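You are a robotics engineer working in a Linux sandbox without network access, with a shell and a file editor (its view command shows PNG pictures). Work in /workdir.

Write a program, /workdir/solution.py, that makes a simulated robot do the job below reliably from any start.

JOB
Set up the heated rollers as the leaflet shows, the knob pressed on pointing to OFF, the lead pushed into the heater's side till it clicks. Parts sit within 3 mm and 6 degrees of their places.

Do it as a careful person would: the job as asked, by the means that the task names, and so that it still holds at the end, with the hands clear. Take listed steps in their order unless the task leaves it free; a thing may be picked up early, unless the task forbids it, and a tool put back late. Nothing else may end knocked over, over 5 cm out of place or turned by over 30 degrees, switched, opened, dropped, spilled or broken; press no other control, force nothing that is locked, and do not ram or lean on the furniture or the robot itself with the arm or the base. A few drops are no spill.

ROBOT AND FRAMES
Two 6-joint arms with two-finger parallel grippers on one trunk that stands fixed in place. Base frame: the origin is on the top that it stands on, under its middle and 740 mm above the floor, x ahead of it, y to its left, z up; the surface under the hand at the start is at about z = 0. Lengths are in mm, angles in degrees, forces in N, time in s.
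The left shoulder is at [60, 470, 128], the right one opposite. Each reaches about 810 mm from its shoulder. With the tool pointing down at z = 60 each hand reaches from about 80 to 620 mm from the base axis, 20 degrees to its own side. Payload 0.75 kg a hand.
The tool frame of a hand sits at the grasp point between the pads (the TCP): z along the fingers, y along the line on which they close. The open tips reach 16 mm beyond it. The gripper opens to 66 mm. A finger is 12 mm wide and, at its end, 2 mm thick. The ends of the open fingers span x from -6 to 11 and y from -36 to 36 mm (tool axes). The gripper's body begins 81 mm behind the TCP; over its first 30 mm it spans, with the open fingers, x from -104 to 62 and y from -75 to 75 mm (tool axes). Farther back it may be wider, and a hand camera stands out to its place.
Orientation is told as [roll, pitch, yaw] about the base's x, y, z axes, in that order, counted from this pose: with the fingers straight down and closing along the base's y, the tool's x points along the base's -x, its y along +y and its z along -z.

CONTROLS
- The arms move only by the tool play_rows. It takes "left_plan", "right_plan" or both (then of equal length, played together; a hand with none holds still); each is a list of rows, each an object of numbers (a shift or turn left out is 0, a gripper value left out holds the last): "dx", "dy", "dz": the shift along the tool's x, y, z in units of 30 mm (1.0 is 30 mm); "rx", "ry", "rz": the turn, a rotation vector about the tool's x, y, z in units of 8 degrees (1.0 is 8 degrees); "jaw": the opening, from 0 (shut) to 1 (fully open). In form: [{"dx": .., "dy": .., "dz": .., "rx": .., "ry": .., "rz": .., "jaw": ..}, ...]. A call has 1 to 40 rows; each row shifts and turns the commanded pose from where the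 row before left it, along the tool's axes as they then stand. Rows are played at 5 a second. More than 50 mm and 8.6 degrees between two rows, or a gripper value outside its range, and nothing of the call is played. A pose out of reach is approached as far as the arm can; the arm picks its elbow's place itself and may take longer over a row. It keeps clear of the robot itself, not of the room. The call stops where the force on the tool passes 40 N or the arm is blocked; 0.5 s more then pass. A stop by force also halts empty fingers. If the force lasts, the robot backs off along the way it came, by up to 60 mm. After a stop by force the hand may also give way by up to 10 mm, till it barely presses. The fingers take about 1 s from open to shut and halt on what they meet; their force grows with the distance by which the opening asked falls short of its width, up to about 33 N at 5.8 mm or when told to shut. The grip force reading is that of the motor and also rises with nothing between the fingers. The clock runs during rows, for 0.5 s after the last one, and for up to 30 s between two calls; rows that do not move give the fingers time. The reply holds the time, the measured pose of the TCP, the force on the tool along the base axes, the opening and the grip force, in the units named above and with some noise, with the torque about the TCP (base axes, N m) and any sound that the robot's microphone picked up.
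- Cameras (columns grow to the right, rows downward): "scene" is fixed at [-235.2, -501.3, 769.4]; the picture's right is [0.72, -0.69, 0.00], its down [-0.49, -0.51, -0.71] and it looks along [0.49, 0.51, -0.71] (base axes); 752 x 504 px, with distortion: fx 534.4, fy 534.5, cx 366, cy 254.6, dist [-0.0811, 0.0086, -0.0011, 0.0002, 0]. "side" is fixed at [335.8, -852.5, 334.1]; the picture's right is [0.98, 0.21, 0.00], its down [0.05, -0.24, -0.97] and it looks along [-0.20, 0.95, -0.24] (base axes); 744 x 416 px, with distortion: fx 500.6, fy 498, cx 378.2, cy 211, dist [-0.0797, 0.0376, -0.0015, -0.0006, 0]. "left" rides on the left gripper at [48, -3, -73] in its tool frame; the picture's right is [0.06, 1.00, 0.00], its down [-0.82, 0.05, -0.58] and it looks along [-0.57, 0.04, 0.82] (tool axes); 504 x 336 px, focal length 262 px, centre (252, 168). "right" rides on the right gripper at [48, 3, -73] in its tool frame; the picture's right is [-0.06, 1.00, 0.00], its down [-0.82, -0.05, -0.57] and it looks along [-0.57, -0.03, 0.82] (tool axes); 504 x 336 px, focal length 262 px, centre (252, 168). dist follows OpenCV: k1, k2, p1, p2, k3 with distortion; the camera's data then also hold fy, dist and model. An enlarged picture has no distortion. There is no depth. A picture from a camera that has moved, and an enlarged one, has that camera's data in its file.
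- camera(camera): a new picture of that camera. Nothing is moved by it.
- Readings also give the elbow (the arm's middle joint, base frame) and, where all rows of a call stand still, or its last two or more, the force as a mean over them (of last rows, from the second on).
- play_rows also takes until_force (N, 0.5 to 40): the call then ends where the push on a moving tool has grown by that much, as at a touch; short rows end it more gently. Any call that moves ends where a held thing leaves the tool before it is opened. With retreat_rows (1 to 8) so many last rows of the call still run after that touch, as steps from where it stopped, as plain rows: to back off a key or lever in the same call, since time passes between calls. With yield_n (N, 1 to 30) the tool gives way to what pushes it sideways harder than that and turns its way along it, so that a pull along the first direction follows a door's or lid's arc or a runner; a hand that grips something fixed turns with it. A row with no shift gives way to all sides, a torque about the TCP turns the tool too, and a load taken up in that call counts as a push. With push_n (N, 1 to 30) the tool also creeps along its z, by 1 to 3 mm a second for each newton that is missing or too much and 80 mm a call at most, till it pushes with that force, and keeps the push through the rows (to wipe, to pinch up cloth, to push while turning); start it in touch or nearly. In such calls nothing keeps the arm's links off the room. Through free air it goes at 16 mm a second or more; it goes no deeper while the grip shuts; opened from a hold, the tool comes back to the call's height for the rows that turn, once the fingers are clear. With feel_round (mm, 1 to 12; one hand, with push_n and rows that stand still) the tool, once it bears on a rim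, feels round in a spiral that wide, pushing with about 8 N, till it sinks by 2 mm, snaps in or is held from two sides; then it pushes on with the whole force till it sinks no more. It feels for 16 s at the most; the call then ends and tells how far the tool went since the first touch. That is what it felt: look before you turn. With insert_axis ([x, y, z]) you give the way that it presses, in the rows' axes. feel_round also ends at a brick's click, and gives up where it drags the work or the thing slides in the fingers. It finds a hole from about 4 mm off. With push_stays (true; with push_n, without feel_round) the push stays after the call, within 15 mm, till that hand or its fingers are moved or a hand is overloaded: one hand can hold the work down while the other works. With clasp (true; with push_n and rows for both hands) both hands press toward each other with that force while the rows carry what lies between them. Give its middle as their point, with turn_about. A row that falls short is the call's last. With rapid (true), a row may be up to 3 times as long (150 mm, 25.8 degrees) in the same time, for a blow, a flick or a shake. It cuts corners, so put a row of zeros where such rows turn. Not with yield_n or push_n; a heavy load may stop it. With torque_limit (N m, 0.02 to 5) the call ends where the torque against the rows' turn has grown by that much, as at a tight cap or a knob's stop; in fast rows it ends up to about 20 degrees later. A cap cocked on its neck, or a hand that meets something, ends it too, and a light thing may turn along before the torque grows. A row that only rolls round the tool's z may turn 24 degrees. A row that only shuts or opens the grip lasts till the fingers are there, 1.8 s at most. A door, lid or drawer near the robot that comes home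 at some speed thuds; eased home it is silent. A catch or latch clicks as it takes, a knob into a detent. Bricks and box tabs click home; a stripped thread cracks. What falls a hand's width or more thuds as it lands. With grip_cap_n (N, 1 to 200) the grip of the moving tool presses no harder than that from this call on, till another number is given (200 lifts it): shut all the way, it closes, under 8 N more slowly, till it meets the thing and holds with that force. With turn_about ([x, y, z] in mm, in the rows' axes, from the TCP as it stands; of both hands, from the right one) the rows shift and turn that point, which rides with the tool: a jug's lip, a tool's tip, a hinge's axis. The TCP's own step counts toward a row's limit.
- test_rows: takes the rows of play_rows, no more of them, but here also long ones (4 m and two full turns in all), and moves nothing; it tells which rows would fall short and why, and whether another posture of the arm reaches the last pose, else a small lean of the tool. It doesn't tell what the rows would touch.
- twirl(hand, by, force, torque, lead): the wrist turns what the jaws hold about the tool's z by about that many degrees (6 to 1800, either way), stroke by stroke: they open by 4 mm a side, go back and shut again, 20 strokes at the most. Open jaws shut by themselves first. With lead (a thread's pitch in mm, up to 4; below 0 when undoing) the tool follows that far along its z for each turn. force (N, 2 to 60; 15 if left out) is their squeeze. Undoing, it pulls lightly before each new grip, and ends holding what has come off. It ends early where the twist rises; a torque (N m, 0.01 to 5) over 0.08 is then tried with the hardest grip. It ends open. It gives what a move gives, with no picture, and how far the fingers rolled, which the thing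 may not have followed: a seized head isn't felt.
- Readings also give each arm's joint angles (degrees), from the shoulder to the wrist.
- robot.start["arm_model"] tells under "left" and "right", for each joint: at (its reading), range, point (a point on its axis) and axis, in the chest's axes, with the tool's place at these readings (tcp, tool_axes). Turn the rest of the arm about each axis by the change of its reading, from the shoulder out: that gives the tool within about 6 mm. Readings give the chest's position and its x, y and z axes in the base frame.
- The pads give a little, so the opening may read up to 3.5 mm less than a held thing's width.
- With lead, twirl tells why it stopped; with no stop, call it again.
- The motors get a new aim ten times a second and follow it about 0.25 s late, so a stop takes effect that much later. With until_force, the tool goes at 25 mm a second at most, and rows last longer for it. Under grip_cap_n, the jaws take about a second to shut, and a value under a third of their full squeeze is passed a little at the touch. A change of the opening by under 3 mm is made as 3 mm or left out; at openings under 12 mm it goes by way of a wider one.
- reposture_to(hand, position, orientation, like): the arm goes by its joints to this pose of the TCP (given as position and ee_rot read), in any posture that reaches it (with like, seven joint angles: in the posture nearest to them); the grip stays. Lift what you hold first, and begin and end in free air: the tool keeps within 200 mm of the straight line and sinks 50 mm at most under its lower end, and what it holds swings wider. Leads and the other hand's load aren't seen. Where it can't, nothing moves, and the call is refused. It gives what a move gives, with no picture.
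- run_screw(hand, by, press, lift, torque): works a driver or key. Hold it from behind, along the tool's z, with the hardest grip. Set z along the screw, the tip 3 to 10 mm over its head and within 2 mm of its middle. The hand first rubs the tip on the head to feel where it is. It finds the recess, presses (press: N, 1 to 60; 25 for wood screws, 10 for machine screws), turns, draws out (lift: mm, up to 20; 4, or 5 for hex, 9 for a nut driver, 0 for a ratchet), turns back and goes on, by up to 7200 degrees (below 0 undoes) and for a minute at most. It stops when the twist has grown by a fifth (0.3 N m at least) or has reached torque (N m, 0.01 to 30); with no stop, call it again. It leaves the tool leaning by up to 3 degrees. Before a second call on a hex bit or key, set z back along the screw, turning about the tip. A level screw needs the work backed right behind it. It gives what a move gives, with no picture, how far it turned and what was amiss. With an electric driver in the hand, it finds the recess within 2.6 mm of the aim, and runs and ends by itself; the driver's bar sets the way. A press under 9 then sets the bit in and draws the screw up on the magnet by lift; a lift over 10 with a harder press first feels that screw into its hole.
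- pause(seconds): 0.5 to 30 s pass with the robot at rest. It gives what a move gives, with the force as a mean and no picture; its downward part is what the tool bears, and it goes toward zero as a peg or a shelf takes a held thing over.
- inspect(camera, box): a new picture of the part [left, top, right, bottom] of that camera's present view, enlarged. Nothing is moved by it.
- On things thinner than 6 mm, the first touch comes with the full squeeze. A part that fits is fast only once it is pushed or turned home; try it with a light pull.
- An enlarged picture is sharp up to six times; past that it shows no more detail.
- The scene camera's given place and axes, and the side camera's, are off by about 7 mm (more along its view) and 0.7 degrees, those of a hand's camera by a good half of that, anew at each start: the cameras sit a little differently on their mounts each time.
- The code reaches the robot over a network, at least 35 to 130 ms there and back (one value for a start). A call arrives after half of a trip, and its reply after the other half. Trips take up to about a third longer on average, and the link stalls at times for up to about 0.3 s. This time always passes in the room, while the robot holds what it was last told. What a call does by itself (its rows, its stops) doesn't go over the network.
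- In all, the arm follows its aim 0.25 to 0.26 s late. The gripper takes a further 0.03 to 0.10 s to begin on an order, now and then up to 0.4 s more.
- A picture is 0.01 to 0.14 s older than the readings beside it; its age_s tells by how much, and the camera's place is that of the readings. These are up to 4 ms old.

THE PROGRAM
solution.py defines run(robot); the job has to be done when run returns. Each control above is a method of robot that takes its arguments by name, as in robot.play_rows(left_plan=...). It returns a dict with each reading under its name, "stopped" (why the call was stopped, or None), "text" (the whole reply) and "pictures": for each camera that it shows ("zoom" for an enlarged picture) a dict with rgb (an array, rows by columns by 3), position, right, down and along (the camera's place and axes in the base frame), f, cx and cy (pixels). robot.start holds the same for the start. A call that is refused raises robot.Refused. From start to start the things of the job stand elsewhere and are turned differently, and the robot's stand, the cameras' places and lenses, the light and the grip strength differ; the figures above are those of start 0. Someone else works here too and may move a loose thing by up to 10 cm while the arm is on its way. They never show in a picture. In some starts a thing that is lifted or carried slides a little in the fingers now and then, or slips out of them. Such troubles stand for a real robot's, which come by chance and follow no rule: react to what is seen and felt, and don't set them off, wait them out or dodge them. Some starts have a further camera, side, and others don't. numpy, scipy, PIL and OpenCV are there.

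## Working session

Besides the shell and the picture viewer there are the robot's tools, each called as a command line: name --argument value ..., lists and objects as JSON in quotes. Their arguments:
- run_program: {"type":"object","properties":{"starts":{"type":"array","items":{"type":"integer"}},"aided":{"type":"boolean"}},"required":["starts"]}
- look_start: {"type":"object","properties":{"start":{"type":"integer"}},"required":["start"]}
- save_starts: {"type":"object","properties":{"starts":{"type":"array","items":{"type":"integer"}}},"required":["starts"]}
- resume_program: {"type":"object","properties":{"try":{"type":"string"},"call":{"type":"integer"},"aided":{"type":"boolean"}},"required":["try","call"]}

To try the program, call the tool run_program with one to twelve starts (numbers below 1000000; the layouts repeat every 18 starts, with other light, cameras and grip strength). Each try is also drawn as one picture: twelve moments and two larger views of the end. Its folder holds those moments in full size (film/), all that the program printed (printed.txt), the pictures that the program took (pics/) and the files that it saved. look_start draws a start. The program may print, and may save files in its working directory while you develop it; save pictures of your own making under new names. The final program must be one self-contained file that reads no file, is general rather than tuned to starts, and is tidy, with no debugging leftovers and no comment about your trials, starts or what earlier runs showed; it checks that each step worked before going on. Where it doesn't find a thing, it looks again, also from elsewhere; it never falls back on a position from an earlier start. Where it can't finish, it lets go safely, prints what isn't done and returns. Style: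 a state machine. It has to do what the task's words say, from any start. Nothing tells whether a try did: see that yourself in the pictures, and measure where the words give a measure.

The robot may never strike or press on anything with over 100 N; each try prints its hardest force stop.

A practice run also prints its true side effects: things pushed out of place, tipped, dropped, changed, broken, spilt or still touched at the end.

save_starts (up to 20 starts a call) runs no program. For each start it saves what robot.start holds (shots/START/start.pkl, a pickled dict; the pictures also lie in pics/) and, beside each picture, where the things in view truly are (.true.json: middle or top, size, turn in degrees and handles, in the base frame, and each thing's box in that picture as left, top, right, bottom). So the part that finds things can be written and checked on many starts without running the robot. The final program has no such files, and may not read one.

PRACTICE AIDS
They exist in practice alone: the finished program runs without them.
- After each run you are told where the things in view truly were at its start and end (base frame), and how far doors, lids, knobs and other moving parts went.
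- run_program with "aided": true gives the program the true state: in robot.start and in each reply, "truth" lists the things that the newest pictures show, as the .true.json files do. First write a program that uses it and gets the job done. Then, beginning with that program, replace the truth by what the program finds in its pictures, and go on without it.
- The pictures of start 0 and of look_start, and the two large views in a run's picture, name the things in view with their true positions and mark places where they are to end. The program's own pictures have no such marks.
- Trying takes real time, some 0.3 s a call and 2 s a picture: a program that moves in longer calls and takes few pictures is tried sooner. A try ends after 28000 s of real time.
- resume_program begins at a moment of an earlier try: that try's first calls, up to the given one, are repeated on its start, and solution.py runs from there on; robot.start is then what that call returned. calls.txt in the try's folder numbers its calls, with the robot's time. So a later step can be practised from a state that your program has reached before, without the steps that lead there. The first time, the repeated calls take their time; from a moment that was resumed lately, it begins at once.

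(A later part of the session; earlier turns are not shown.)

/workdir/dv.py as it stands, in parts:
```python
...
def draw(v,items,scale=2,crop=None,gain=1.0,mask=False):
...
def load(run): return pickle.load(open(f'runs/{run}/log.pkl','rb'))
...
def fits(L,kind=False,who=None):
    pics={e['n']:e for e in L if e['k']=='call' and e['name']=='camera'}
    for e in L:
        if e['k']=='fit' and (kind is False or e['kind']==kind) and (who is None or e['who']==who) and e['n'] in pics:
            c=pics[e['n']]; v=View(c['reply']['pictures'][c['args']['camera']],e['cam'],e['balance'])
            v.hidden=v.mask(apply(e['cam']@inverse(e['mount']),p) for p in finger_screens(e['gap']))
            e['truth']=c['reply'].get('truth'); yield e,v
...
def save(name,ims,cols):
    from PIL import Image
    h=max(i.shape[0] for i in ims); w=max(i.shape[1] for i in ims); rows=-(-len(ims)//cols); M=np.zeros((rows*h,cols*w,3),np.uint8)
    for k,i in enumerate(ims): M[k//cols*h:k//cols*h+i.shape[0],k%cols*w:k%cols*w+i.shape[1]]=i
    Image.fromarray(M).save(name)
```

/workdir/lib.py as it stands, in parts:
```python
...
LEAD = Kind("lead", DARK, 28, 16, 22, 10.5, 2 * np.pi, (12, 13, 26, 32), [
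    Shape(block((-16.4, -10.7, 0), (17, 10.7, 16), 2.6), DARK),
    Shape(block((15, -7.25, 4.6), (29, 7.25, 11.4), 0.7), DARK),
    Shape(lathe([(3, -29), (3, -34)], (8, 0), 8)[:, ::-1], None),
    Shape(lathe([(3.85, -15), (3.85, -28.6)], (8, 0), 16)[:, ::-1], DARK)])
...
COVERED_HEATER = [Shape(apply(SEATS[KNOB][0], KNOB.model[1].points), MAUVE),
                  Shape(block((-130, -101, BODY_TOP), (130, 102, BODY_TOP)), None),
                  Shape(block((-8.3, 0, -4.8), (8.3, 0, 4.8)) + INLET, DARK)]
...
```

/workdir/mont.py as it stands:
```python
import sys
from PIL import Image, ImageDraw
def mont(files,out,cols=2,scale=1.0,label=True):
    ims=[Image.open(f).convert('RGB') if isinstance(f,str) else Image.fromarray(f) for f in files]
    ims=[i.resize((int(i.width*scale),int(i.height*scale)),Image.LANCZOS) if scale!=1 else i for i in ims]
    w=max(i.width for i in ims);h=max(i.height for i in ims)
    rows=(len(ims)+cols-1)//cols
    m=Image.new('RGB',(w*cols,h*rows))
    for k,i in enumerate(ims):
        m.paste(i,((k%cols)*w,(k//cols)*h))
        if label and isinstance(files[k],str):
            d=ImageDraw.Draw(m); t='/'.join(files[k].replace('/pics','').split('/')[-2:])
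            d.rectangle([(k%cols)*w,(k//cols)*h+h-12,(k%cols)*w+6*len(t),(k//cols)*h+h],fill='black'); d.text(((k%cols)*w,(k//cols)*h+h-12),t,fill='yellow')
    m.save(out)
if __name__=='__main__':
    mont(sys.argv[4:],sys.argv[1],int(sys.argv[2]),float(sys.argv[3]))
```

run_program --starts '[18,22,23,26,28,29,32,33,34,35]' --aided true

```text
start 18: the program ran to its end; ended at 580 s after 402 calls; force stops 0; side effects: none; picture: runs/015_start18/film.png
truly, at the start (base frame, mm): large heated roller middle [442.0, -233.0, 31.0], turned -61.0 degrees; large heated roller middle [315.0, -348.0, 31.0], turned 55.0 degrees; large heated roller middle [297.0, -241.0, 31.0], turned 76.0 degrees; medium heated roller middle [82.0, -237.0, 31.0], turned 108.0 degrees; medium heated roller middle [273.0, -180.0, 31.0], turned -72.0 degrees; small heated roller middle [177.0, -142.0, 31.0], turned -103.0 degrees; small heated roller middle [467.0, -165.0, 31.0], turned -106.0 degrees; small heated roller middle [352.0, -272.0, 31.0], turned 88.0 degrees; pin cup middle [365.0, -208.0, 25.0], turned -98.0 degrees; clear cover middle [314.0, 233.0, 53.0], turned -98.0 degrees; heat knob middle [134.0, 179.0, 9.0], turned 162.0 degrees; lead connector middle [232.0, -252.0, 8.0], turned 9.0 degrees; roller heater middle [353.0, -30.0, 46.0], turned -90.0 degrees; heater lead middle [410.0, -396.0, 3.0]; wide-tooth comb middle [334.0, -492.0, 19.0], turned -90.0 degrees; wooden rest middle [333.0, -515.0, 8.0], turned -90.0 degrees
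truly, at the end (base frame, mm): large heated roller middle [440.0, 30.0, 83.0], turned -48.0 degrees; large heated roller middle [438.0, -29.0, 83.0], turned 77.0 degrees; large heated roller middle [437.0, -86.0, 83.0], turned 78.0 degrees; medium heated roller middle [379.0, -85.0, 83.0], turned 15.0 degrees; medium heated roller middle [382.0, 31.0, 83.0], turned -72.0 degrees; small heated roller middle [321.0, -84.0, 83.0], turned -129.0 degrees; small heated roller middle [324.0, 33.0, 83.0], turned -99.0 degrees; small heated roller middle [323.0, -26.0, 83.0], turned 102.0 degrees; pin cup middle [380.0, -28.0, 77.0], turned -99.0 degrees; clear cover middle [380.0, -27.0, 97.0], turned -91.0 degrees; heat knob middle [245.0, -73.0, 53.0], turned -90.0 degrees; lead connector middle [256.0, -138.0, 24.0], turned 1.0 degrees; wide-tooth comb middle [334.0, -492.0, 19.0], turned -90.0 degrees; dripper nozzle middle [278.0, -552.0, 22.0], turned 90.0 degrees; wooden rest middle [333.0, -515.0, 8.0], turned -90.0 degrees; drinking straw middle [353.0, 690.0, 84.0], turned 90.0 degrees
All parts are in their places.

start 22: the program ran to its end; ended at 626 s after 444 calls; force stops 0; side effects: none; picture: runs/015_start22/film.png
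truly, at the start (base frame, mm): large heated roller middle [231.0, -130.0, 31.0], turned 140.0 degrees; large heated roller middle [91.0, -118.0, 31.0], turned 122.0 degrees; large heated roller middle [290.0, -209.0, 31.0], turned 97.0 degrees; medium heated roller middle [52.0, -219.0, 31.0], turned 102.0 degrees; medium heated roller middle [15.0, -144.0, 31.0], turned 88.0 degrees; small heated roller middle [356.0, -125.0, 31.0], turned 49.0 degrees; small heated roller middle [404.0, -202.0, 31.0], turned -159.0 degrees; small heated roller middle [351.0, -196.0, 31.0], turned 124.0 degrees; pin cup middle [87.0, 22.0, 25.0], turned 7.0 degrees; clear cover middle [337.0, 393.0, 53.0], turned -20.0 degrees; heat knob middle [134.0, 231.0, 9.0], turned 84.0 degrees; lead connector middle [174.0, -184.0, 8.0], turned -7.0 degrees; roller heater middle [303.0, 20.0, 46.0], turned -90.0 degrees; heater lead middle [308.0, -370.0, 3.0]; roller leaflet middle [583.0, 21.0, 133.0], turned -90.0 degrees; wide-tooth comb middle [284.0, -442.0, 19.0], turned -90.0 degrees
truly, at the end (base frame, mm): large heated roller middle [389.0, 21.0, 83.0], turned 120.0 degrees; large heated roller middle [389.0, 78.0, 83.0], turned 177.0 degrees; large heated roller middle [389.0, -38.0, 83.0], turned 112.0 degrees; medium heated roller middle [331.0, -38.0, 83.0], turned 5.0 degrees; medium heated roller middle [331.0, 79.0, 83.0], turned 79.0 degrees; small heated roller middle [273.0, 21.0, 83.0], turned 65.0 degrees; small heated roller middle [273.0, -38.0, 83.0], turned -106.0 degrees; small heated roller middle [273.0, 79.0, 83.0], turned 139.0 degrees; pin cup middle [331.0, 21.0, 77.0], turned 54.0 degrees; clear cover middle [331.0, 21.0, 97.0], turned -90.0 degrees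; heat knob middle [196.0, -30.0, 53.0], turned -90.0 degrees; lead connector middle [208.0, -93.0, 24.0], turned 0.0 degrees; wide-tooth comb middle [284.0, -442.0, 19.0], turned -90.0 degrees; coconut oil bottle middle [328.0, -580.0, 54.0], turned -90.0 degrees; dripper nozzle middle [228.0, -502.0, 22.0], turned 90.0 degrees; wooden rest middle [283.0, -465.0, 8.0], turned -90.0 degrees
Setback: the cover is not seen in its place
All parts are in their places.

start 23: the program ran to its end; ended at 774 s after 512 calls; force stops 0; side effects: none; picture: runs/015_start23/film.png
truly, at the start (base frame, mm): large heated roller middle [358.0, -187.0, 31.0], turned 141.0 degrees; large heated roller middle [435.0, -177.0, 31.0], turned -98.0 degrees; large heated roller middle [310.0, -277.0, 31.0], turned 98.0 degrees; medium heated roller middle [430.0, -264.0, 31.0], turned 83.0 degrees; medium heated roller middle [116.0, -284.0, 31.0], turned 155.0 degrees; small heated roller middle [138.0, -213.0, 31.0], turned -145.0 degrees; small heated roller middle [222.0, -205.0, 31.0], turned 18.0 degrees; small heated roller middle [274.0, -216.0, 31.0], turned 24.0 degrees; pin cup middle [124.0, -83.0, 25.0], turned -74.0 degrees; clear cover middle [307.0, 219.0, 53.0], turned -92.0 degrees; heat knob middle [124.0, 7.0, 9.0], turned 38.0 degrees; lead connector middle [178.0, -318.0, 8.0], turned 17.0 degrees; roller heater middle [303.0, -30.0, 46.0], turned -90.0 degrees; roller leaflet middle [582.0, -10.0, 133.0], turned -90.0 degrees; heater lead middle [364.0, -411.0, 3.0]; wide-tooth comb middle [284.0, -492.0, 19.0], turned -90.0 degrees
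truly, at the end (base frame, mm): large heated roller middle [389.0, -88.0, 83.0], turned 151.0 degrees; large heated roller middle [389.0, 28.0, 83.0], turned -76.0 degrees; large heated roller middle [389.0, -30.0, 83.0], turned 95.0 degrees; medium heated roller middle [331.0, 29.0, 83.0], turned 87.0 degrees; medium heated roller middle [331.0, -88.0, 83.0], turned 81.0 degrees; small heated roller middle [273.0, 28.0, 83.0], turned -135.0 degrees; small heated roller middle [273.0, -87.0, 83.0], turned 2.0 degrees; small heated roller middle [273.0, -29.0, 83.0], turned 46.0 degrees; pin cup middle [331.0, -29.0, 77.0], turned -105.0 degrees; clear cover middle [331.0, -29.0, 97.0], turned -90.0 degrees; heat knob middle [196.0, -80.0, 53.0], turned -88.0 degrees; lead connector middle [208.0, -143.0, 24.0], turned 1.0 degrees; wide-tooth comb middle [284.0, -492.0, 19.0], turned -90.0 degrees; wooden rest middle [283.0, -515.0, 8.0], turned -90.0 degrees; drinking straw middle [303.0, 690.0, 84.0], turned 90.0 degrees; coconut oil bottle middle [328.0, -630.0, 54.0], turned -90.0 degrees
Setback: the fingers closed to 0.0 mm at the lead
Setback: the fingers closed to 0.0 mm at the lead
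Setback: the fingers closed to 0.0 mm at the lead
Setback: the fingers closed to 0.0 mm at the lead
Setback: the fingers closed to 0.0 mm at the lead
All parts are in their places.

start 26: the program ran to its end; ended at 625 s after 399 calls; force stops 0; side effects: none; picture: runs/015_start26/film.png
truly, at the start (base frame, mm): large heated roller middle [470.0, -151.0, 31.0], turned -39.0 degrees; large heated roller middle [91.0, -286.0, 31.0], turned -6.0 degrees; large heated roller middle [165.0, -177.0, 31.0], turned -174.0 degrees; medium heated roller middle [318.0, -195.0, 31.0], turned 61.0 degrees; medium heated roller middle [188.0, -250.0, 31.0], turned 116.0 degrees; small heated roller middle [409.0, -191.0, 31.0], turned 130.0 degrees; small heated roller middle [467.0, -313.0, 31.0], turned 105.0 degrees; small heated roller middle [265.0, -251.0, 31.0], turned 174.0 degrees; pin cup middle [123.0, -41.0, 25.0], turned 125.0 degrees; clear cover middle [199.0, 279.0, 53.0], turned -132.0 degrees; heat knob middle [131.0, 26.0, 9.0], turned -133.0 degrees; lead connector middle [89.0, -218.0, 8.0], turned 5.0 degrees; roller heater middle [353.0, 20.0, 46.0], turned -90.0 degrees; heater lead middle [310.0, -315.0, 4.0]; mains plug middle [523.0, -333.0, 21.0], turned -85.0 degrees; wide-tooth comb middle [333.0, -442.0, 19.0], turned -90.0 degrees
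truly, at the end (base frame, mm): large heated roller middle [439.0, -37.0, 83.0], turned -25.0 degrees; large heated roller middle [439.0, 20.0, 83.0], turned -166.0 degrees; large heated roller middle [439.0, 78.0, 83.0], turned -140.0 degrees; medium heated roller middle [381.0, 78.0, 83.0], turned 36.0 degrees; medium heated roller middle [381.0, -37.0, 83.0], turned 93.0 degrees; small heated roller middle [323.0, 79.0, 83.0], turned 154.0 degrees; small heated roller middle [324.0, 20.0, 83.0], turned 138.0 degrees; small heated roller middle [323.0, -38.0, 83.0], turned 165.0 degrees; pin cup middle [381.0, 20.0, 77.0], turned 111.0 degrees; clear cover middle [381.0, 19.0, 97.0], turned -90.0 degrees; heat knob middle [246.0, -30.0, 53.0], turned -91.0 degrees; lead connector middle [258.0, -94.0, 24.0], turned 0.0 degrees; wide-tooth comb middle [334.0, -442.0, 19.0], turned -90.0 degrees; dripper nozzle middle [278.0, -502.0, 22.0], turned 90.0 degrees; wooden rest middle [333.0, -465.0, 8.0], turned -90.0 degrees; coconut oil bottle middle [378.0, -580.0, 54.0], turned -90.0 degrees
All parts are in their places.

start 28: the program ran to its end; ended at 608 s after 383 calls; force stops 0; side effects: none; picture: runs/015_start28/film.png
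truly, at the start (base frame, mm): large heated roller middle [503.0, -65.0, 31.0], turned 44.0 degrees; large heated roller middle [91.0, 40.0, 31.0], turned 137.0 degrees; large heated roller middle [299.0, -72.0, 31.0], turned 111.0 degrees; medium heated roller middle [423.0, -84.0, 31.0], turned 123.0 degrees; medium heated roller middle [267.0, -145.0, 31.0], turned 7.0 degrees; small heated roller middle [351.0, -14.0, 31.0], turned 7.0 degrees; small heated roller middle [350.0, -216.0, 31.0], turned 61.0 degrees; small heated roller middle [174.0, -251.0, 31.0], turned -9.0 degrees; pin cup middle [172.0, 24.0, 25.0], turned 31.0 degrees; clear cover middle [368.0, 338.0, 53.0], turned -87.0 degrees; heat knob middle [99.0, 166.0, 9.0], turned -55.0 degrees; lead connector middle [213.0, -68.0, 8.0], turned 5.0 degrees; roller heater middle [353.0, 120.0, 46.0], turned -90.0 degrees; heater lead middle [382.0, -224.0, 3.0]; roller leaflet middle [621.0, 198.0, 133.0], turned -90.0 degrees; wide-tooth comb middle [334.0, -342.0, 19.0], turned -90.0 degrees
truly, at the end (base frame, mm): large heated roller middle [439.0, 62.0, 83.0], turned 68.0 degrees; large heated roller middle [439.0, 178.0, 83.0], turned -156.0 degrees; large heated roller middle [439.0, 121.0, 83.0], turned 143.0 degrees; medium heated roller middle [381.0, 62.0, 83.0], turned 129.0 degrees; medium heated roller middle [382.0, 178.0, 83.0], turned 36.0 degrees; small heated roller middle [323.0, 178.0, 83.0], turned 28.0 degrees; small heated roller middle [323.0, 62.0, 83.0], turned 81.0 degrees; small heated roller middle [323.0, 121.0, 83.0], turned 110.0 degrees; pin cup middle [381.0, 120.0, 77.0], turned 67.0 degrees; clear cover middle [381.0, 120.0, 97.0], turned -90.0 degrees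; heat knob middle [246.0, 70.0, 53.0], turned -89.0 degrees; lead connector middle [258.0, 7.0, 24.0], turned 0.0 degrees; coconut oil bottle middle [378.0, -480.0, 54.0], turned -90.0 degrees; oil cap middle [278.0, -485.0, 22.0], turned 90.0 degrees; dripper nozzle middle [278.0, -402.0, 22.0], turned 90.0 degrees; wide-tooth comb middle [334.0, -342.0, 19.0], turned -90.0 degrees
All parts are in their places.

start 29: the program ran to its end; ended at 635 s after 406 calls; force stops 0; side effects: none; picture: runs/015_start29/film.png
truly, at the start (base frame, mm): large heated roller middle [388.0, -46.0, 31.0], turned 133.0 degrees; large heated roller middle [325.0, -200.0, 31.0], turned 81.0 degrees; large heated roller middle [154.0, 102.0, 31.0], turned 102.0 degrees; medium heated roller middle [111.0, 18.0, 31.0], turned 168.0 degrees; medium heated roller middle [166.0, 40.0, 31.0], turned -108.0 degrees; small heated roller middle [162.0, -17.0, 31.0], turned -89.0 degrees; small heated roller middle [456.0, -149.0, 31.0], turned 86.0 degrees; small heated roller middle [379.0, -117.0, 31.0], turned 31.0 degrees; pin cup middle [318.0, -72.0, 25.0], turned 75.0 degrees; clear cover middle [386.0, 433.0, 53.0], turned -160.0 degrees; heat knob middle [141.0, 251.0, 9.0], turned -105.0 degrees; lead connector middle [231.0, -88.0, 8.0], turned 1.0 degrees; roller heater middle [353.0, 120.0, 46.0], turned -90.0 degrees; heater lead middle [390.0, -255.0, 3.0]; roller leaflet middle [632.0, 140.0, 133.0], turned -90.0 degrees; wide-tooth comb middle [334.0, -342.0, 19.0], turned -90.0 degrees
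truly, at the end (base frame, mm): large heated roller middle [440.0, 178.0, 83.0], turned 149.0 degrees; large heated roller middle [439.0, 62.0, 83.0], turned -175.0 degrees; large heated roller middle [440.0, 120.0, 83.0], turned 146.0 degrees; medium heated roller middle [381.0, 62.0, 83.0], turned -54.0 degrees; medium heated roller middle [381.0, 178.0, 83.0], turned -33.0 degrees; small heated roller middle [323.0, 178.0, 83.0], turned -42.0 degrees; small heated roller middle [323.0, 120.0, 83.0], turned 104.0 degrees; small heated roller middle [323.0, 63.0, 83.0], turned 49.0 degrees; pin cup middle [381.0, 120.0, 77.0], turned 101.0 degrees; clear cover middle [381.0, 119.0, 97.0], turned -180.0 degrees; heat knob middle [246.0, 70.0, 53.0], turned -89.0 degrees; lead connector middle [258.0, 6.0, 24.0], turned 0.0 degrees; coconut oil bottle middle [378.0, -480.0, 54.0], turned -90.0 degrees; oil cap middle [278.0, -485.0, 22.0], turned 90.0 degrees; dripper nozzle middle [278.0, -402.0, 22.0], turned 90.0 degrees; wide-tooth comb middle [334.0, -342.0, 19.0], turned -90.0 degrees
Setback: the medium roller does not go down into its place
All parts are in their places.

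start 32: the program ran to its end; ended at 1204 s after 786 calls; force stops 0; side effects: none; picture: runs/015_start32/film.png
truly, at the start (base frame, mm): large heated roller middle [413.0, -174.0, 31.0], turned -99.0 degrees; large heated roller middle [342.0, -326.0, 31.0], turned 92.0 degrees; large heated roller middle [285.0, -245.0, 31.0], turned 97.0 degrees; medium heated roller middle [470.0, -155.0, 31.0], turned 81.0 degrees; medium heated roller middle [192.0, -304.0, 31.0], turned -137.0 degrees; small heated roller middle [363.0, -385.0, 31.0], turned -179.0 degrees; small heated roller middle [536.0, -230.0, 31.0], turned 88.0 degrees; small heated roller middle [83.0, -92.0, 31.0], turned -102.0 degrees; pin cup middle [180.0, -67.0, 25.0], turned 62.0 degrees; clear cover middle [343.0, 321.0, 53.0], turned -159.0 degrees; heat knob middle [143.0, -1.0, 9.0], turned 59.0 degrees; lead connector middle [103.0, -204.0, 8.0], turned 3.0 degrees; roller heater middle [353.0, 20.0, 46.0], turned -90.0 degrees; heater lead middle [327.0, -342.0, 3.0]; roller leaflet middle [619.0, 145.0, 133.0], turned -89.0 degrees; wide-tooth comb middle [333.0, -442.0, 19.0], turned -90.0 degrees
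truly, at the end (base frame, mm): large heated roller middle [438.0, 30.0, 83.0], turned -142.0 degrees; large heated roller middle [446.0, 87.0, 83.0], turned -139.0 degrees; large heated roller middle [430.0, -28.0, 83.0], turned 103.0 degrees; medium heated roller middle [389.0, 95.0, 83.0], turned 98.0 degrees; medium heated roller middle [373.0, -20.0, 83.0], turned -149.0 degrees; small heated roller middle [315.0, -11.0, 83.0], turned -154.0 degrees; small heated roller middle [332.0, 103.0, 83.0], turned 103.0 degrees; small heated roller middle [323.0, 46.0, 83.0], turned -140.0 degrees; pin cup middle [380.0, 38.0, 77.0], turned 23.0 degrees; clear cover middle [380.0, 38.0, 97.0], turned 172.0 degrees; heat knob middle [240.0, 8.0, 53.0], turned -96.0 degrees; lead connector middle [103.0, -197.0, 8.0], turned 2.0 degrees; wide-tooth comb middle [333.0, -442.0, 19.0], turned -90.0 degrees; dripper nozzle middle [278.0, -502.0, 22.0], turned 90.0 degrees; wooden rest middle [333.0, -465.0, 8.0], turned -90.0 degrees; coconut oil bottle middle [378.0, -580.0, 54.0], turned -90.0 degrees
Setback: the lead does not click home
Setback: the lead does not click home
Setback: the lead does not click home
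Setback: the lead does not click home
Setback: the lead does not click home
Setback: the lead does not click home
Setback: the lead does not click home
Setback: the lead does not click home
Setback: the lead does not click home
Setback: the lead does not click home
Setback: the lead does not click home
Setback: the lead does not click home
Setback: the lead does not click home
Setback: the lead does not click home
Setback: the lead does not click home
Setback: the lead does not click home
Setback: the lead does not click home
Not done: lead

start 33: the program ran to its end; ended at 614 s after 408 calls; force stops 0; side effects: none; picture: runs/015_start33/film.png
truly, at the start (base frame, mm): large heated roller middle [415.0, -87.0, 31.0], turned 116.0 degrees; large heated roller middle [39.0, -111.0, 31.0], turned 68.0 degrees; large heated roller middle [146.0, 79.0, 31.0], turned 160.0 degrees; medium heated roller middle [511.0, -166.0, 31.0], turned 65.0 degrees; medium heated roller middle [161.0, -20.0, 31.0], turned 126.0 degrees; small heated roller middle [478.0, -92.0, 31.0], turned 21.0 degrees; small heated roller middle [515.0, -257.0, 31.0], turned 121.0 degrees; small heated roller middle [341.0, -135.0, 31.0], turned 50.0 degrees; pin cup middle [321.0, -68.0, 25.0], turned 91.0 degrees; clear cover middle [308.0, 405.0, 53.0], turned 96.0 degrees; heat knob middle [189.0, 228.0, 9.0], turned 167.0 degrees; lead connector middle [236.0, -140.0, 8.0], turned 0.0 degrees; roller heater middle [353.0, 70.0, 46.0], turned -90.0 degrees; roller leaflet middle [632.0, 90.0, 133.0], turned -90.0 degrees; heater lead middle [393.0, -308.0, 3.0]; wide-tooth comb middle [334.0, -392.0, 19.0], turned -90.0 degrees
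truly, at the end (base frame, mm): large heated roller middle [439.0, 12.0, 83.0], turned 130.0 degrees; large heated roller middle [439.0, 128.0, 83.0], turned 176.0 degrees; large heated roller middle [439.0, 70.0, 83.0], turned -147.0 degrees; medium heated roller middle [381.0, 13.0, 83.0], turned 64.0 degrees; medium heated roller middle [381.0, 128.0, 83.0], turned -157.0 degrees; small heated roller middle [323.0, 129.0, 83.0], turned 45.0 degrees; small heated roller middle [323.0, 70.0, 83.0], turned 147.0 degrees; small heated roller middle [323.0, 12.0, 83.0], turned 38.0 degrees; pin cup middle [381.0, 71.0, 77.0], turned 72.0 degrees; clear cover middle [382.0, 70.0, 97.0], turned 90.0 degrees; heat knob middle [246.0, 20.0, 53.0], turned -89.0 degrees; lead connector middle [258.0, -43.0, 24.0], turned 0.0 degrees; dripper nozzle middle [278.0, -452.0, 22.0], turned 90.0 degrees; coconut oil bottle middle [378.0, -530.0, 54.0], turned -90.0 degrees; wide-tooth comb middle [334.0, -392.0, 19.0], turned -90.0 degrees; oil cap middle [278.0, -535.0, 22.0], turned 90.0 degrees
All parts are in their places.

start 34: the program ran to its end; ended at 594 s after 387 calls; force stops 0; side effects: none; picture: runs/015_start34/film.png
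truly, at the start (base frame, mm): large heated roller middle [367.0, -164.0, 31.0], turned -172.0 degrees; large heated roller middle [126.0, 49.0, 31.0], turned -180.0 degrees; large heated roller middle [138.0, -231.0, 31.0], turned 104.0 degrees; medium heated roller middle [171.0, -160.0, 31.0], turned 97.0 degrees; medium heated roller middle [360.0, -233.0, 31.0], turned 104.0 degrees; small heated roller middle [170.0, -77.0, 31.0], turned -127.0 degrees; small heated roller middle [352.0, -280.0, 31.0], turned 89.0 degrees; small heated roller middle [170.0, -26.0, 31.0], turned 38.0 degrees; pin cup middle [329.0, -105.0, 25.0], turned -168.0 degrees; clear cover middle [386.0, 327.0, 53.0], turned 62.0 degrees; heat knob middle [155.0, 295.0, 9.0], turned -69.0 degrees; lead connector middle [243.0, -132.0, 8.0], turned -1.0 degrees; roller heater middle [353.0, 70.0, 46.0], turned -90.0 degrees; heater lead middle [396.0, -304.0, 3.0]; wide-tooth comb middle [334.0, -392.0, 19.0], turned -90.0 degrees; roller leaflet middle [628.0, 56.0, 133.0], turned -91.0 degrees
truly, at the end (base frame, mm): large heated roller middle [439.0, 13.0, 83.0], turned -173.0 degrees; large heated roller middle [439.0, 128.0, 83.0], turned -155.0 degrees; large heated roller middle [439.0, 71.0, 83.0], turned -36.0 degrees; medium heated roller middle [381.0, 128.0, 83.0], turned 128.0 degrees; medium heated roller middle [381.0, 13.0, 83.0], turned 67.0 degrees; small heated roller middle [323.0, 70.0, 83.0], turned -108.0 degrees; small heated roller middle [323.0, 13.0, 83.0], turned 97.0 degrees; small heated roller middle [323.0, 128.0, 83.0], turned 76.0 degrees; pin cup middle [381.0, 69.0, 77.0], turned -180.0 degrees; clear cover middle [382.0, 70.0, 97.0], turned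 0.0 degrees; heat knob middle [246.0, 20.0, 53.0], turned -89.0 degrees; lead connector middle [258.0, -43.0, 24.0], turned 0.0 degrees; dripper nozzle middle [278.0, -452.0, 22.0], turned 90.0 degrees; coconut oil bottle middle [378.0, -530.0, 54.0], turned -90.0 degrees; oil cap middle [278.0, -535.0, 22.0], turned 90.0 degrees; wide-tooth comb middle [334.0, -392.0, 19.0], turned -90.0 degrees
All parts are in their places.

start 35: the program ran to its end; ended at 963 s after 683 calls; force stops 13, the hardest at 46 N; side effects: none; picture: runs/015_start35/film.png
truly, at the start (base frame, mm): large heated roller middle [409.0, -29.0, 31.0], turned 81.0 degrees; large heated roller middle [371.0, -125.0, 31.0], turned 95.0 degrees; large heated roller middle [181.0, -37.0, 31.0], turned 69.0 degrees; medium heated roller middle [257.0, -34.0, 31.0], turned -95.0 degrees; medium heated roller middle [304.0, -114.0, 31.0], turned 88.0 degrees; small heated roller middle [127.0, 94.0, 31.0], turned -67.0 degrees; small heated roller middle [465.0, -227.0, 31.0], turned 114.0 degrees; small heated roller middle [320.0, -23.0, 31.0], turned 90.0 degrees; pin cup middle [493.0, -49.0, 25.0], turned 97.0 degrees; clear cover middle [307.0, 394.0, 53.0], turned -151.0 degrees; heat knob middle [108.0, 179.0, 9.0], turned -75.0 degrees; lead connector middle [85.0, -81.0, 8.0], turned 14.0 degrees; roller heater middle [353.0, 120.0, 46.0], turned -90.0 degrees; heater lead middle [278.0, -206.0, 3.0]; mains plug middle [532.0, -125.0, 21.0], turned -76.0 degrees; roller leaflet middle [632.0, 140.0, 133.0], turned -90.0 degrees
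truly, at the end (base frame, mm): large heated roller middle [440.0, 184.0, 83.0], turned 78.0 degrees; large heated roller middle [425.0, 68.0, 83.0], turned 0.0 degrees; large heated roller middle [433.0, 126.0, 83.0], turned 117.0 degrees; medium heated roller middle [368.0, 75.0, 83.0], turned -70.0 degrees; medium heated roller middle [383.0, 191.0, 83.0], turned 108.0 degrees; small heated roller middle [318.0, 140.0, 83.0], turned -37.0 degrees; small heated roller middle [311.0, 83.0, 83.0], turned 141.0 degrees; small heated roller middle [325.0, 198.0, 83.0], turned 104.0 degrees; pin cup middle [375.0, 133.0, 77.0], turned 87.0 degrees; clear cover middle [375.0, 133.0, 97.0], turned 173.0 degrees; heat knob middle [235.0, 101.0, 53.0], turned -96.0 degrees; lead connector middle [86.0, -78.0, 8.0], turned 14.0 degrees; coconut oil bottle middle [378.0, -480.0, 54.0], turned -90.0 degrees; oil cap middle [278.0, -485.0, 22.0], turned 90.0 degrees; dripper nozzle middle [278.0, -402.0, 22.0], turned 90.0 degrees; wide-tooth comb middle [334.0, -342.0, 19.0], turned -90.0 degrees
ped: stopped in row 3 (right hand): the force on the tool passed its limit at 42 N (the readings are from after the stop); the commanded pose is now the measured one
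Setback: the right arm was stopped: stopped in row 3 (right hand): the force on the tool passed its limit at 40 N (the readings are from after the stop); the commanded pose is now the measured one
Setback: the right arm was stopped: stopped in row 1 (right hand): the force on the tool passed its limit at 46 N (the readings are from after the stop); the commanded pose is now the measured one
Setback: the right arm was stopped: stopped in row 3 (right hand): the force on the tool passed its limit at 40 N (the readings are from after the stop); the commanded pose is now the measured one
Setback: the right arm was stopped: stopped in row 3 (right hand): the force on the tool passed its limit at 40 N (the readings are from after the stop); the commanded pose is now the measured one
Setback: the right arm was stopped: stopped in row 3 (right hand): the force on the tool passed its limit at 46 N (the readings are from after the stop); the commanded pose is now the measured one
Setback: the right arm was stopped: stopped in row 3 (right hand): the force on the tool passed its limit at 46 N (the readings are from after the stop); the commanded pose is now the measured one
Setback: the right arm was stopped: stopped in row 3 (right hand): the force on the tool passed its limit at 40 N (the readings are from after the stop); the commanded pose is now the measured one
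Setback: the lead does not click home
Setback: the lead does not click home
Setback: the lead does not click home
Setback: the lead does not click home
Setback: the right arm was stopped: stopped in row 3 (right hand): the force on the tool passed its limit at 42 N (the readings are from after the stop); the commanded pose is now the measured one
Setback: the right arm was stopped: stopped in row 3 (right hand): the force on the tool passed its limit at 40 N (the readings are from after the stop); the commanded pose is now the measured one
Setback: the right arm was stopped: stopped in row 3 (right hand): the force on the tool passed its limit at 41 N (the readings are from after the stop); the commanded pose is now the measured one
Setback: the right arm was stopped: stopped in row 3 (right hand): the force on the tool passed its limit at 41 N (the readings are from after the stop); the commanded pose is now the measured one
Not done: lead
```

```bash
cd /workdir
cat > lg.sh <<'E'
#!/bin/bash
# lg.sh RUN KIND [from] [count]: compact log from the first choice of that kind
n=$(grep -n "^[0-9]* [0-9]*    $2 \[" runs/$1/log.txt | head -1 | cut -d: -f1)
tail -n +${n:-1} runs/$1/log.txt | grep -v "sup 0.00 n 0" | sed -E 's/^([0-9]+) [0-9]+/\1/; s/  */ /g; s/-0\.0/0/g; s/0\.0/0/g; s/ to goal//; s/ at tool//' | tail -n +${3:-1} | head -${4:-60} | cut -c1-130
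E
chmod +x lg.sh; ./lg.sh 015_start32 lead 1 64
```

```text
356 lead [-250 -231.4 0] seat 0 right cost 6.0 tilt 22 q [56.3 12.8 115.7 19.9 35.8 -49.7]
356 APPROACH
360 sight_parts lead sup 1.00 seen 1.00 [0.9 0.6 0 0 0 0] T-me [-0.6 0.9 0] tilt 90 yaw -0
362 sight_parts lead sup 0.93 seen 1.00 [0.2 -2.2 -0.3 -0.1 0 -0.1] T-me [-0.9 3.1 0.4] tilt 90 yaw -0
362 GRIP
367 gap 20.9 32.7
368 mv [-153.8 -113.4 -4.7] lag [0.3 0.3 -1.2]
369 fit_held lead sup 0.89 seen 0.70 [0 -0.1 -0.4 -0.1 0 0] T-me [-0.1 3.5 1.1] tilt 90 yaw 0
369 CARRY
370 mv [-0.2 -50.8 0.4] lag [-0.2 -0.8 0.4]
371 fit_held lead sup 0.63 seen 0.70 [0 0.1 0 0 0 0] T-me [0.9 2.7 -0.5] tilt 90 yaw 0
371 sight_heater sup 0.82 n 61 [-0.5 0 -1.5 -0.1 0.1 -0.2]
371 sight_heater sup 0.83 n 62 [0 -0.5 0 0 0 0]
371 ALIGN
372 mv [-0.3 -27.4 -0.6] lag [-0.3 0.6 -0.6]
373 fit_held lead sup 0.69 seen 0.70 [-0.1 0 -0.1 0 0 0] T-me [0 1.4 -1.3] tilt 90 yaw -0
373 sight_heater sup 0.81 n 66 [0 0.8 -0.8 0.1 0.1 -0.1]
373 sight_heater sup 0.81 n 66 [0.1 -0.3 0 0 0 0]
374 mv [-0.2 -20.3 0.5] lag [-0.2 -1.3 0.5]
375 mv [0 -15.1 0.1] lag [0 0.4 0.1]
376 push [1.3 -13.3 -0.3] lag [1.3 -6.3 -0.3] rot [-0.4 0.2 0] F [-7.8 -17.6 8.2] 
376 PRESS
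377 push [1.5 -13.3 -0.3] lag [1.5 -3.0 -0.3] rot [-0.4 0.1 0.1] F [-3.1 -12.2 7.1] [0 5.0 0]
378 push [1.6 -13.3 -0.4] lag [1.6 -3.0 -0.4] rot [-0.4 0 0.3] F [-5.5 -17.4 9.8] [0 10 0]
379 push [1.7 -13.3 -0.4] lag [1.7 -2.9 -0.4] rot [-0.5 -0.1 0.5] F [-5.8 -19.4 9.7] [0 15.0 0]
379 SETBACK Setback('the lead does not click home')
379 RECOVER
380 push [1.6 -13.3 -0.3] lag [-0.1 0 0.1] rot [0 0.1 0] F [-5.5 -6.7 2.5] 
380 WITHDRAW
381 push [1.2 -20.3 -0.8] lag [-0.4 0.9 -0.4] rot [-0.1 0.1 -0.1] F [4.6 7.0 -2.5] 
382 CARRY
383 mv [-0.3 -49.7 0.8] lag [-0.3 0.3 0.8]
384 fit_held lead sup 0.62 seen 0.70 [0.1 0 0 0 0 0] T-me [0 1.7 -1.8] tilt 90 yaw 0
384 sight_heater sup 0.82 n 61 [-0.3 0.9 -0.3 0 0 -0.1]
384 sight_heater sup 0.83 n 62 [-0.1 0.2 0 0 0 0]
384 ALIGN
385 mv [0.3 -27.8 -0.4] lag [0.3 0.2 -0.4]
386 fit_held lead sup 0.65 seen 0.70 [-0.1 0 -0.1 0 0 0.1] T-me [0.5 1.8 -1.5] tilt 90 yaw -0
386 sight_heater sup 0.81 n 62 [-0.2 0.7 -0.7 0.1 0.1 -0.2]
386 sight_heater sup 0.79 n 58 [0 -0.3 0 0 0 0]
387 mv [1.1 -19.4 -0.1] lag [1.1 -0.4 -0.1]
388 mv [0.2 -15.1 0.1] lag [0.2 0.4 0.1]
389 push [-0.4 -13.8 -0.7] lag [-0.4 -6.8 -0.7] rot [-0.6 0.2 0.3] F [-8.6 -18.1 9.6] 
389 PRESS
390 push [-0.1 -13.6 -0.6] lag [-0.1 -2.8 -0.6] rot [-0.5 0.3 0.3] F [-4.1 -12.2 5.3] [0 5.0 0]
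391 push [0.1 -13.4 -0.6] lag [0.1 -2.9 -0.6] rot [-0.4 0.2 0.3] F [-6.1 -17.4 10.4] [0 10 0]
392 push [0.6 -13.0 -0.5] lag [0.6 -2.6 -0.5] rot [-0.3 0.2 0.3] F [-5.4 -19.5 12.1] [0 15.0 0]
392 SETBACK Setback('the lead does not click home')
392 RECOVER
393 push [0.7 -12.9 -0.4] lag [0 0.1 0.1] rot [0 -0.1 0] F [-3.3 -9.3 5.6] 
393 WITHDRAW
394 push [-0.4 -20 -0.9] lag [-1.0 1.0 -0.5] rot [-0.1 0.2 -0.3] F [4.4 5.5 -2.3] 
395 CARRY
396 mv [2.2 -51.0 0.5] lag [2.2 -1.0 0.5]
397 fit_held lead sup 0.65 seen 0.71 [0 -0.2 -0.2 0 0 0] T-me [-0.5 2.2 -1.3] tilt 95 yaw 0
397 sight_heater sup 0.82 n 61 [-0.1 0.6 -0.2 0 0 -0.2]
397 sight_heater sup 0.82 n 61 [0.2 0 0 0 0 0]
397 ALIGN
398 mv [-1.3 -28.1 -0.4] lag [-1.3 -0.1 -0.4]
399 fit_held lead sup 0.58 seen 0.72 [0 0 -0.1 0 0 0] T-me [0 2.1 -1.4] tilt 95 yaw -0
399 sight_heater sup 0.82 n 69 [-0.3 0.8 -0.6 0.1 0.1 -0.1]
399 sight_heater sup 0.82 n 69 [-0.2 -0.1 0 0 0 0]
400 mv [-0.1 -18.5 -1.4] lag [-0.2 0.5 0.1]
401 mv [-0.3 -15.3 -1.8] lag [-0.4 0.2 -0.3]
```

```bash
cd /workdir && ./lg.sh 015_start35 lead 1 42; echo; ./lg.sh 015_start18 lead 1 60 | grep -E "lead \[|push|snap|gap"; echo;  ./lg.sh 015_start23 lead 1 30
```

```text
363 lead [-266.7 -207.8 0] seat 0 right cost 4.4 tilt 22 q [63.5 27.8 92.9 13.6 41.6 -42.6]
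363 APPROACH
367 sight_heater sup 1.00 n 21 [0.4 -0.5 -1.0 -0.2 0 -0.1]
367 sight_parts lead sup 1.00 seen 1.00 [0.9 -1.1 0 0 0 -0.4] T-me [-0.8 2.1 0] tilt 90 yaw -0
369 sight_parts lead sup 0.95 seen 1.00 [0.3 1.0 -0.3 -0.1 0 0.1] T-me [-1.1 1.1 0.3] tilt 90 yaw -0
369 GRIP
375 HEARD ['stopped in row 3 (right hand): the force on the tool passed its limit at 42 N (the readings are from after the stop); 
375 SETBACK Setback('the right arm was stopped: stopped in row 3 (right hand): the force on the tool passed its limit at 42 N (the
375 RECOVER
381 sight_heater sup 1.00 n 11 [0.5 -0.4 -0.6 -0.1 0 -0.1]
381 sight_parts lead sup 0.93 seen 1.00 [0.1 -0.3 -0.1 -0.1 0 0.1] T-me [-1.1 1.4 0.1] tilt 90 yaw -0
381 SEARCH
381 CHOOSE
381 lead [-265.4 -208.2 0] seat 0 right cost 4.4 tilt 22 q [63.5 27.8 92.9 13.6 41.6 -42.6]
381 APPROACH
384 sight_heater sup 1.00 n 22 [0.1 -0.6 -0.7 -0.1 0 0]
384 sight_parts lead sup 1.00 seen 1.00 [-0.3 -0.6 0 0 0 -0.1] T-me [-0.8 2.0 0] tilt 90 yaw -0
386 sight_parts lead sup 0.96 seen 1.00 [0.4 0.7 -0.3 0 0 0] T-me [-1.2 1.3 0.3] tilt 90 yaw -0
386 GRIP
392 HEARD ['stopped in row 3 (right hand): the force on the tool passed its limit at 42 N (the readings are from after the stop); 
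392 SETBACK Setback('the right arm was stopped: stopped in row 3 (right hand): the force on the tool passed its limit at 42 N (the
392 RECOVER
398 sight_heater sup 1.00 n 14 [0.3 -0.5 -0.6 -0.1 0 -0.1]
398 sight_parts lead sup 0.94 seen 1.00 [-0.2 -0.5 -0.1 -0.1 0 0.1] T-me [-1.0 1.8 0.1] tilt 90 yaw -0
398 SEARCH
398 CHOOSE
398 lead [-265.5 -208.6 0] seat 0 right cost 4.4 tilt 22 q [63.5 27.8 92.9 13.6 41.6 -42.6]
398 APPROACH
401 sight_heater sup 1.00 n 20 [0.2 -0.7 -0.8 -0.1 0 -0.1]
401 sight_parts lead sup 1.00 seen 1.00 [-0.2 -0.2 0 0 0 -0.1] T-me [-0.9 2.0 0] tilt 90 yaw -0
403 sight_parts lead sup 0.95 seen 1.00 [0.4 1.1 -0.3 -0.1 0 -0.1] T-me [-1.3 1.0 0.3] tilt 90 yaw -0
403 GRIP
408 HEARD ['stopped in row 3 (right hand): the force on the tool passed its limit at 40 N (the readings are from after the stop); 
408 SETBACK Setback('the right arm was stopped: stopped in row 3 (right hand): the force on the tool passed its limit at 40 N (the
408 RECOVER
414 sight_heater sup 1.00 n 18 [0.8 -0.4 -0.7 -0.1 0 -0.1]
414 sight_parts lead sup 0.96 seen 1.00 [-0.1 -0.5 -0.1 -0.1 0 0.1] T-me [-1.1 1.5 0.1] tilt 90 yaw -0
414 SEARCH
414 CHOOSE
414 lead [-265.4 -208.3 0] seat 0 right cost 4.4 tilt 22 q [63.5 27.8 92.9 13.6 41.6 -42.6]
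414 APPROACH
417 sight_heater sup 1.00 n 22 [0 -0.7 -0.8 -0.1 0.1 0]

368 lead [-119.9 -228.3 0] seat 0 right cost 4.8 tilt 22 q [49.4 4.9 126.3 30.7 32.5 -57.0]
381 gap 20.9 30.5
390 push [-0.2 -10.4 -0.1] lag [-0.2 -3.4 -0.1] rot [-0.2 0.1 0.2] F [-6.6 -13.4 6.7] 
391 push [-0.1 -10.5 0] lag [-0.1 -3.0 0] rot [-0.4 0.1 0.2] F [-7.6 -14.9 6.6] [0 5.0 0]
392 push [-0.1 -7.1 0.2] lag [-0.1 0.4 0.2] rot [0 0.1 0.6] F [-5.2 -9.6 0.2] [0 10 0]
393 push [-0.2 -5.5 0.4] lag [-0.2 -1.4 0.4] rot [-0.3 0.1 0.7] F [-7.0 -15.2 2.6] [0 15.0 0]
394 push [-0.3 -5.1 0.5] lag [-0.3 -2.7 0.5] rot [-0.6 0.1 0.4] F [-8.8 -19.3 1.9] [0 20 0]
395 push [-1.2 -1.9 0.4] lag [-1.2 0.2 0.4] rot [-0.1 -0.1 0.6] F [-4.0 -14.9 3.5] [0 25.0 0]
396 HEARD ['heard: snap'] None
396 push [-2.6 4.7 0.3] lag [-2.6 3.7 0.3] rot [0.1 0 1.0] F [-7.3 -14.3 -4.1] [0 30 0]
397 push [-2.5 4.8 0.1] lag [0.1 0.1 -0.2] rot [0.1 0 0.3] F [-1.9 -4.4 0.3] 
401 lead [-94.7 -119.0 16.0] seat 0 right cost 4.8 tilt 22 q [49.5 5.0 126.4 30.8 32.5 -57.0]

367 lead [-123.7 -294.5 0] seat 0 right cost 7.5 tilt 22 q [62.3 1.2 132.2 17.7 25.2 -46.1]
367 APPROACH
371 sight_heater sup 0.98 n 40 [-0.8 0.1 -0.7 -0.1 0.2 0]
371 sight_parts lead sup 0.98 seen 1.00 [0.3 0.8 0 0 0 0.4] T-me [0.2 0 0] tilt 90 yaw -0
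372 HEARD ["right hand out of reach, approached as far as the arm can: row 8 (row 8: the arm would meet the robot's body; short by
373 sight_heater sup 0.83 n 39 [-0.2 1.1 -1.0 -0.2 0.1 -0.1]
373 sight_parts lead sup 0.95 seen 1.00 [-0.4 -0.1 0 0 0 -0.3] T-me [0.6 0.1 0] tilt 90 yaw -0
373 GRIP
375 HEARD ["right hand out of reach, approached as far as the arm can: row 3 (row 3: the arm would meet the robot's body; short by
376 HEARD ["right hand out of reach, approached as far as the arm can: row 10 (row 10: the arm would meet the robot's body; short 
382 gap 0 26.0
382 SETBACK Setback('the fingers closed to 0 mm at the lead')
382 RECOVER
388 sight_heater sup 0.96 n 26 [-0.1 0.7 0.5 0.2 0.1 -0.1]
388 sight_parts lead sup 1.00 seen 0.86 [0.6 1.6 0 0 0 0] T-me [0 -1.5 0] tilt 90 yaw -0
388 SEARCH
388 CHOOSE
388 lead [-123.2 -292.3 0] seat 0 right cost 7.3 tilt 22 q [62.3 1.2 132.2 17.7 25.2 -46.3]
388 APPROACH
391 sight_heater sup 0.95 n 39 [-0.3 0.8 0.4 0.2 0.1 -0.1]
391 sight_parts lead sup 0.98 seen 1.00 [0.1 -1.2 0 0 0 0.2] T-me [0 -0.3 0] tilt 90 yaw -0
392 HEARD ["right hand out of reach, approached as far as the arm can: row 9 (row 9: the arm would meet the robot's body; short by
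393 sight_heater sup 0.83 n 39 [-0.3 1.1 -0.9 -0.2 0.1 -0.1]
393 sight_parts lead sup 0.89 seen 1.00 [-0.7 -0.3 0 0 0 -0.2] T-me [0.7 0 0] tilt 90 yaw -0
393 GRIP
395 HEARD ["right hand out of reach, approached as far as the arm can: row 4 (row 4: the arm would meet the robot's body; short by
396 HEARD ["right hand out of reach, approached as far as the arm can: row 6 (row 6: the arm would meet the robot's body; short by
402 gap 0 25.9
402 SETBACK Setback('the fingers closed to 0 mm at the lead')
402 RECOVER
```

```bash
cd /workdir && for r in runs/014_start* runs/015_start*; do r=${r#runs/}; echo -n "$r "; ./lg.sh $r lead 1 400 | grep -E "fit_held lead|sight_parts lead" | sed -E 's/.*(fit_held|sight_parts).*T-me (\[[^]]*\]).*/\1 \2/' | grep -B1 -m3 fit_held | sed 's/fit_held//; s/sight_parts//' | tr '\n' ' '; echo; done
cat > w4.py <<'E'
from dv import *
ims=[]
st,L=load('015_start32'); F={}
for e,v in fits(L):
    if e['n'] in (371,373,399,362): F.setdefault(e['n'],[v]).append(e)
for n,(v,*es) in F.items():
    it=[(LEAD.model,e['out'][0]) for e in es if e['kind']=='lead'][:1]+[(COVERED_HEATER,e['out'][0],e['screens']) for e in es if e['who']=='sight_heater'][:1]
    ims.append(draw(v,it,4,(150,20,400,230),1.4))
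save('v/a.png',ims,2)
E
python w4.py
```

```text
014_start0 
014_start1  [-1.8 -1.6 0.4]  [-2.3 -2.3 0.7]  [-0.8 -2.5 -0.5]  [-0.1 -0.3 -0.8] 
014_start12  [-0.3 -0.9 0]  [-0.1 -1.3 0.3]  [-0.8 -0.4 0.9]  [-0.4 -0.2 0.1] 
014_start13  [-0.7 -0.8 0.2]  [-0.4 -1.4 1.0]  [-0.9 -0.8 -0.1]  [-0.7 0.9 -0.7] 
014_start2  [-0.4 0.5 0]  [0.3 0.2 -0.3]  [-0.5 0.7 0.6]  [0.1 1.1 0.1] 
014_start3  [0.2 0.6 0]  [-0.9 -1.1 1.1]  [-1.2 -0.6 1.3]  [-0.9 -0.1 0.3] 
014_start6  [0.8 0.4 0.1]  [0.4 -0.4 0.6]  [-0.1 0.4 0.4]  [0.9 -0.1 0.6] 
014_start7  [0.2 -0.6 0]  [-0.3 -0.9 0.4]  [-0.1 0.1 -0.5]  [0.5 0 0.2] 
014_start9  [-0.2 0.4 0.1]  [-0.2 -0.8 0.5]  [0.4 -0.6 0.9]  [0.7 -0.3 0.1] 
015_start18  [1.1 1.3 0.1]  [1.3 1.1 0.4]  [1.2 0.9 -0.2]  [0.9 0.6 -0.2] 
015_start22  [0.4 1.3 0]  [0 1.9 -0.1]  [0.6 1.4 -0.3]  [-0.1 1.7 0.5] 
015_start23  [-0.1 0.7 -0.1]  [-0.3 1.7 -0.7]  [0 1.2 -0.2]  [-0.1 1.5 -0.5] 
015_start26  [0.3 0.5 0]  [0.6 1.0 0.5]  [0.8 0.9 0]  [-0.2 1.2 0.2] 
015_start28  [0.7 0.8 -0.2]  [0.6 0.4 0.2]  [0.7 0.6 0.1]  [0.4 0.4 0.2] 
015_start29  [-0.4 0.7 0]  [0 0.2 0.6]  [0.1 0.3 0]  [-0.2 1.2 -0.4] 
015_start32  [-0.9 3.1 0.4]  [-0.1 3.5 1.1]  [0.9 2.7 -0.5]  [0 1.4 -1.3] 
015_start33  [-0.2 0.5 0]  [-0.1 0.4 0]  [0.3 0.8 0.6]  [0.4 0.2 0.3] 
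015_start34  [0.1 1.1 0]  [-0.2 1.2 -0.2]  [-0.1 1.0 -0.3]  [0 1.0 -0.8] 
015_start35  [-1.4 1.4 0.3]  [2.4 2.6 0.9]  [2.2 0.9 -1.5]  [1.3 8.8 -6.3] 
```

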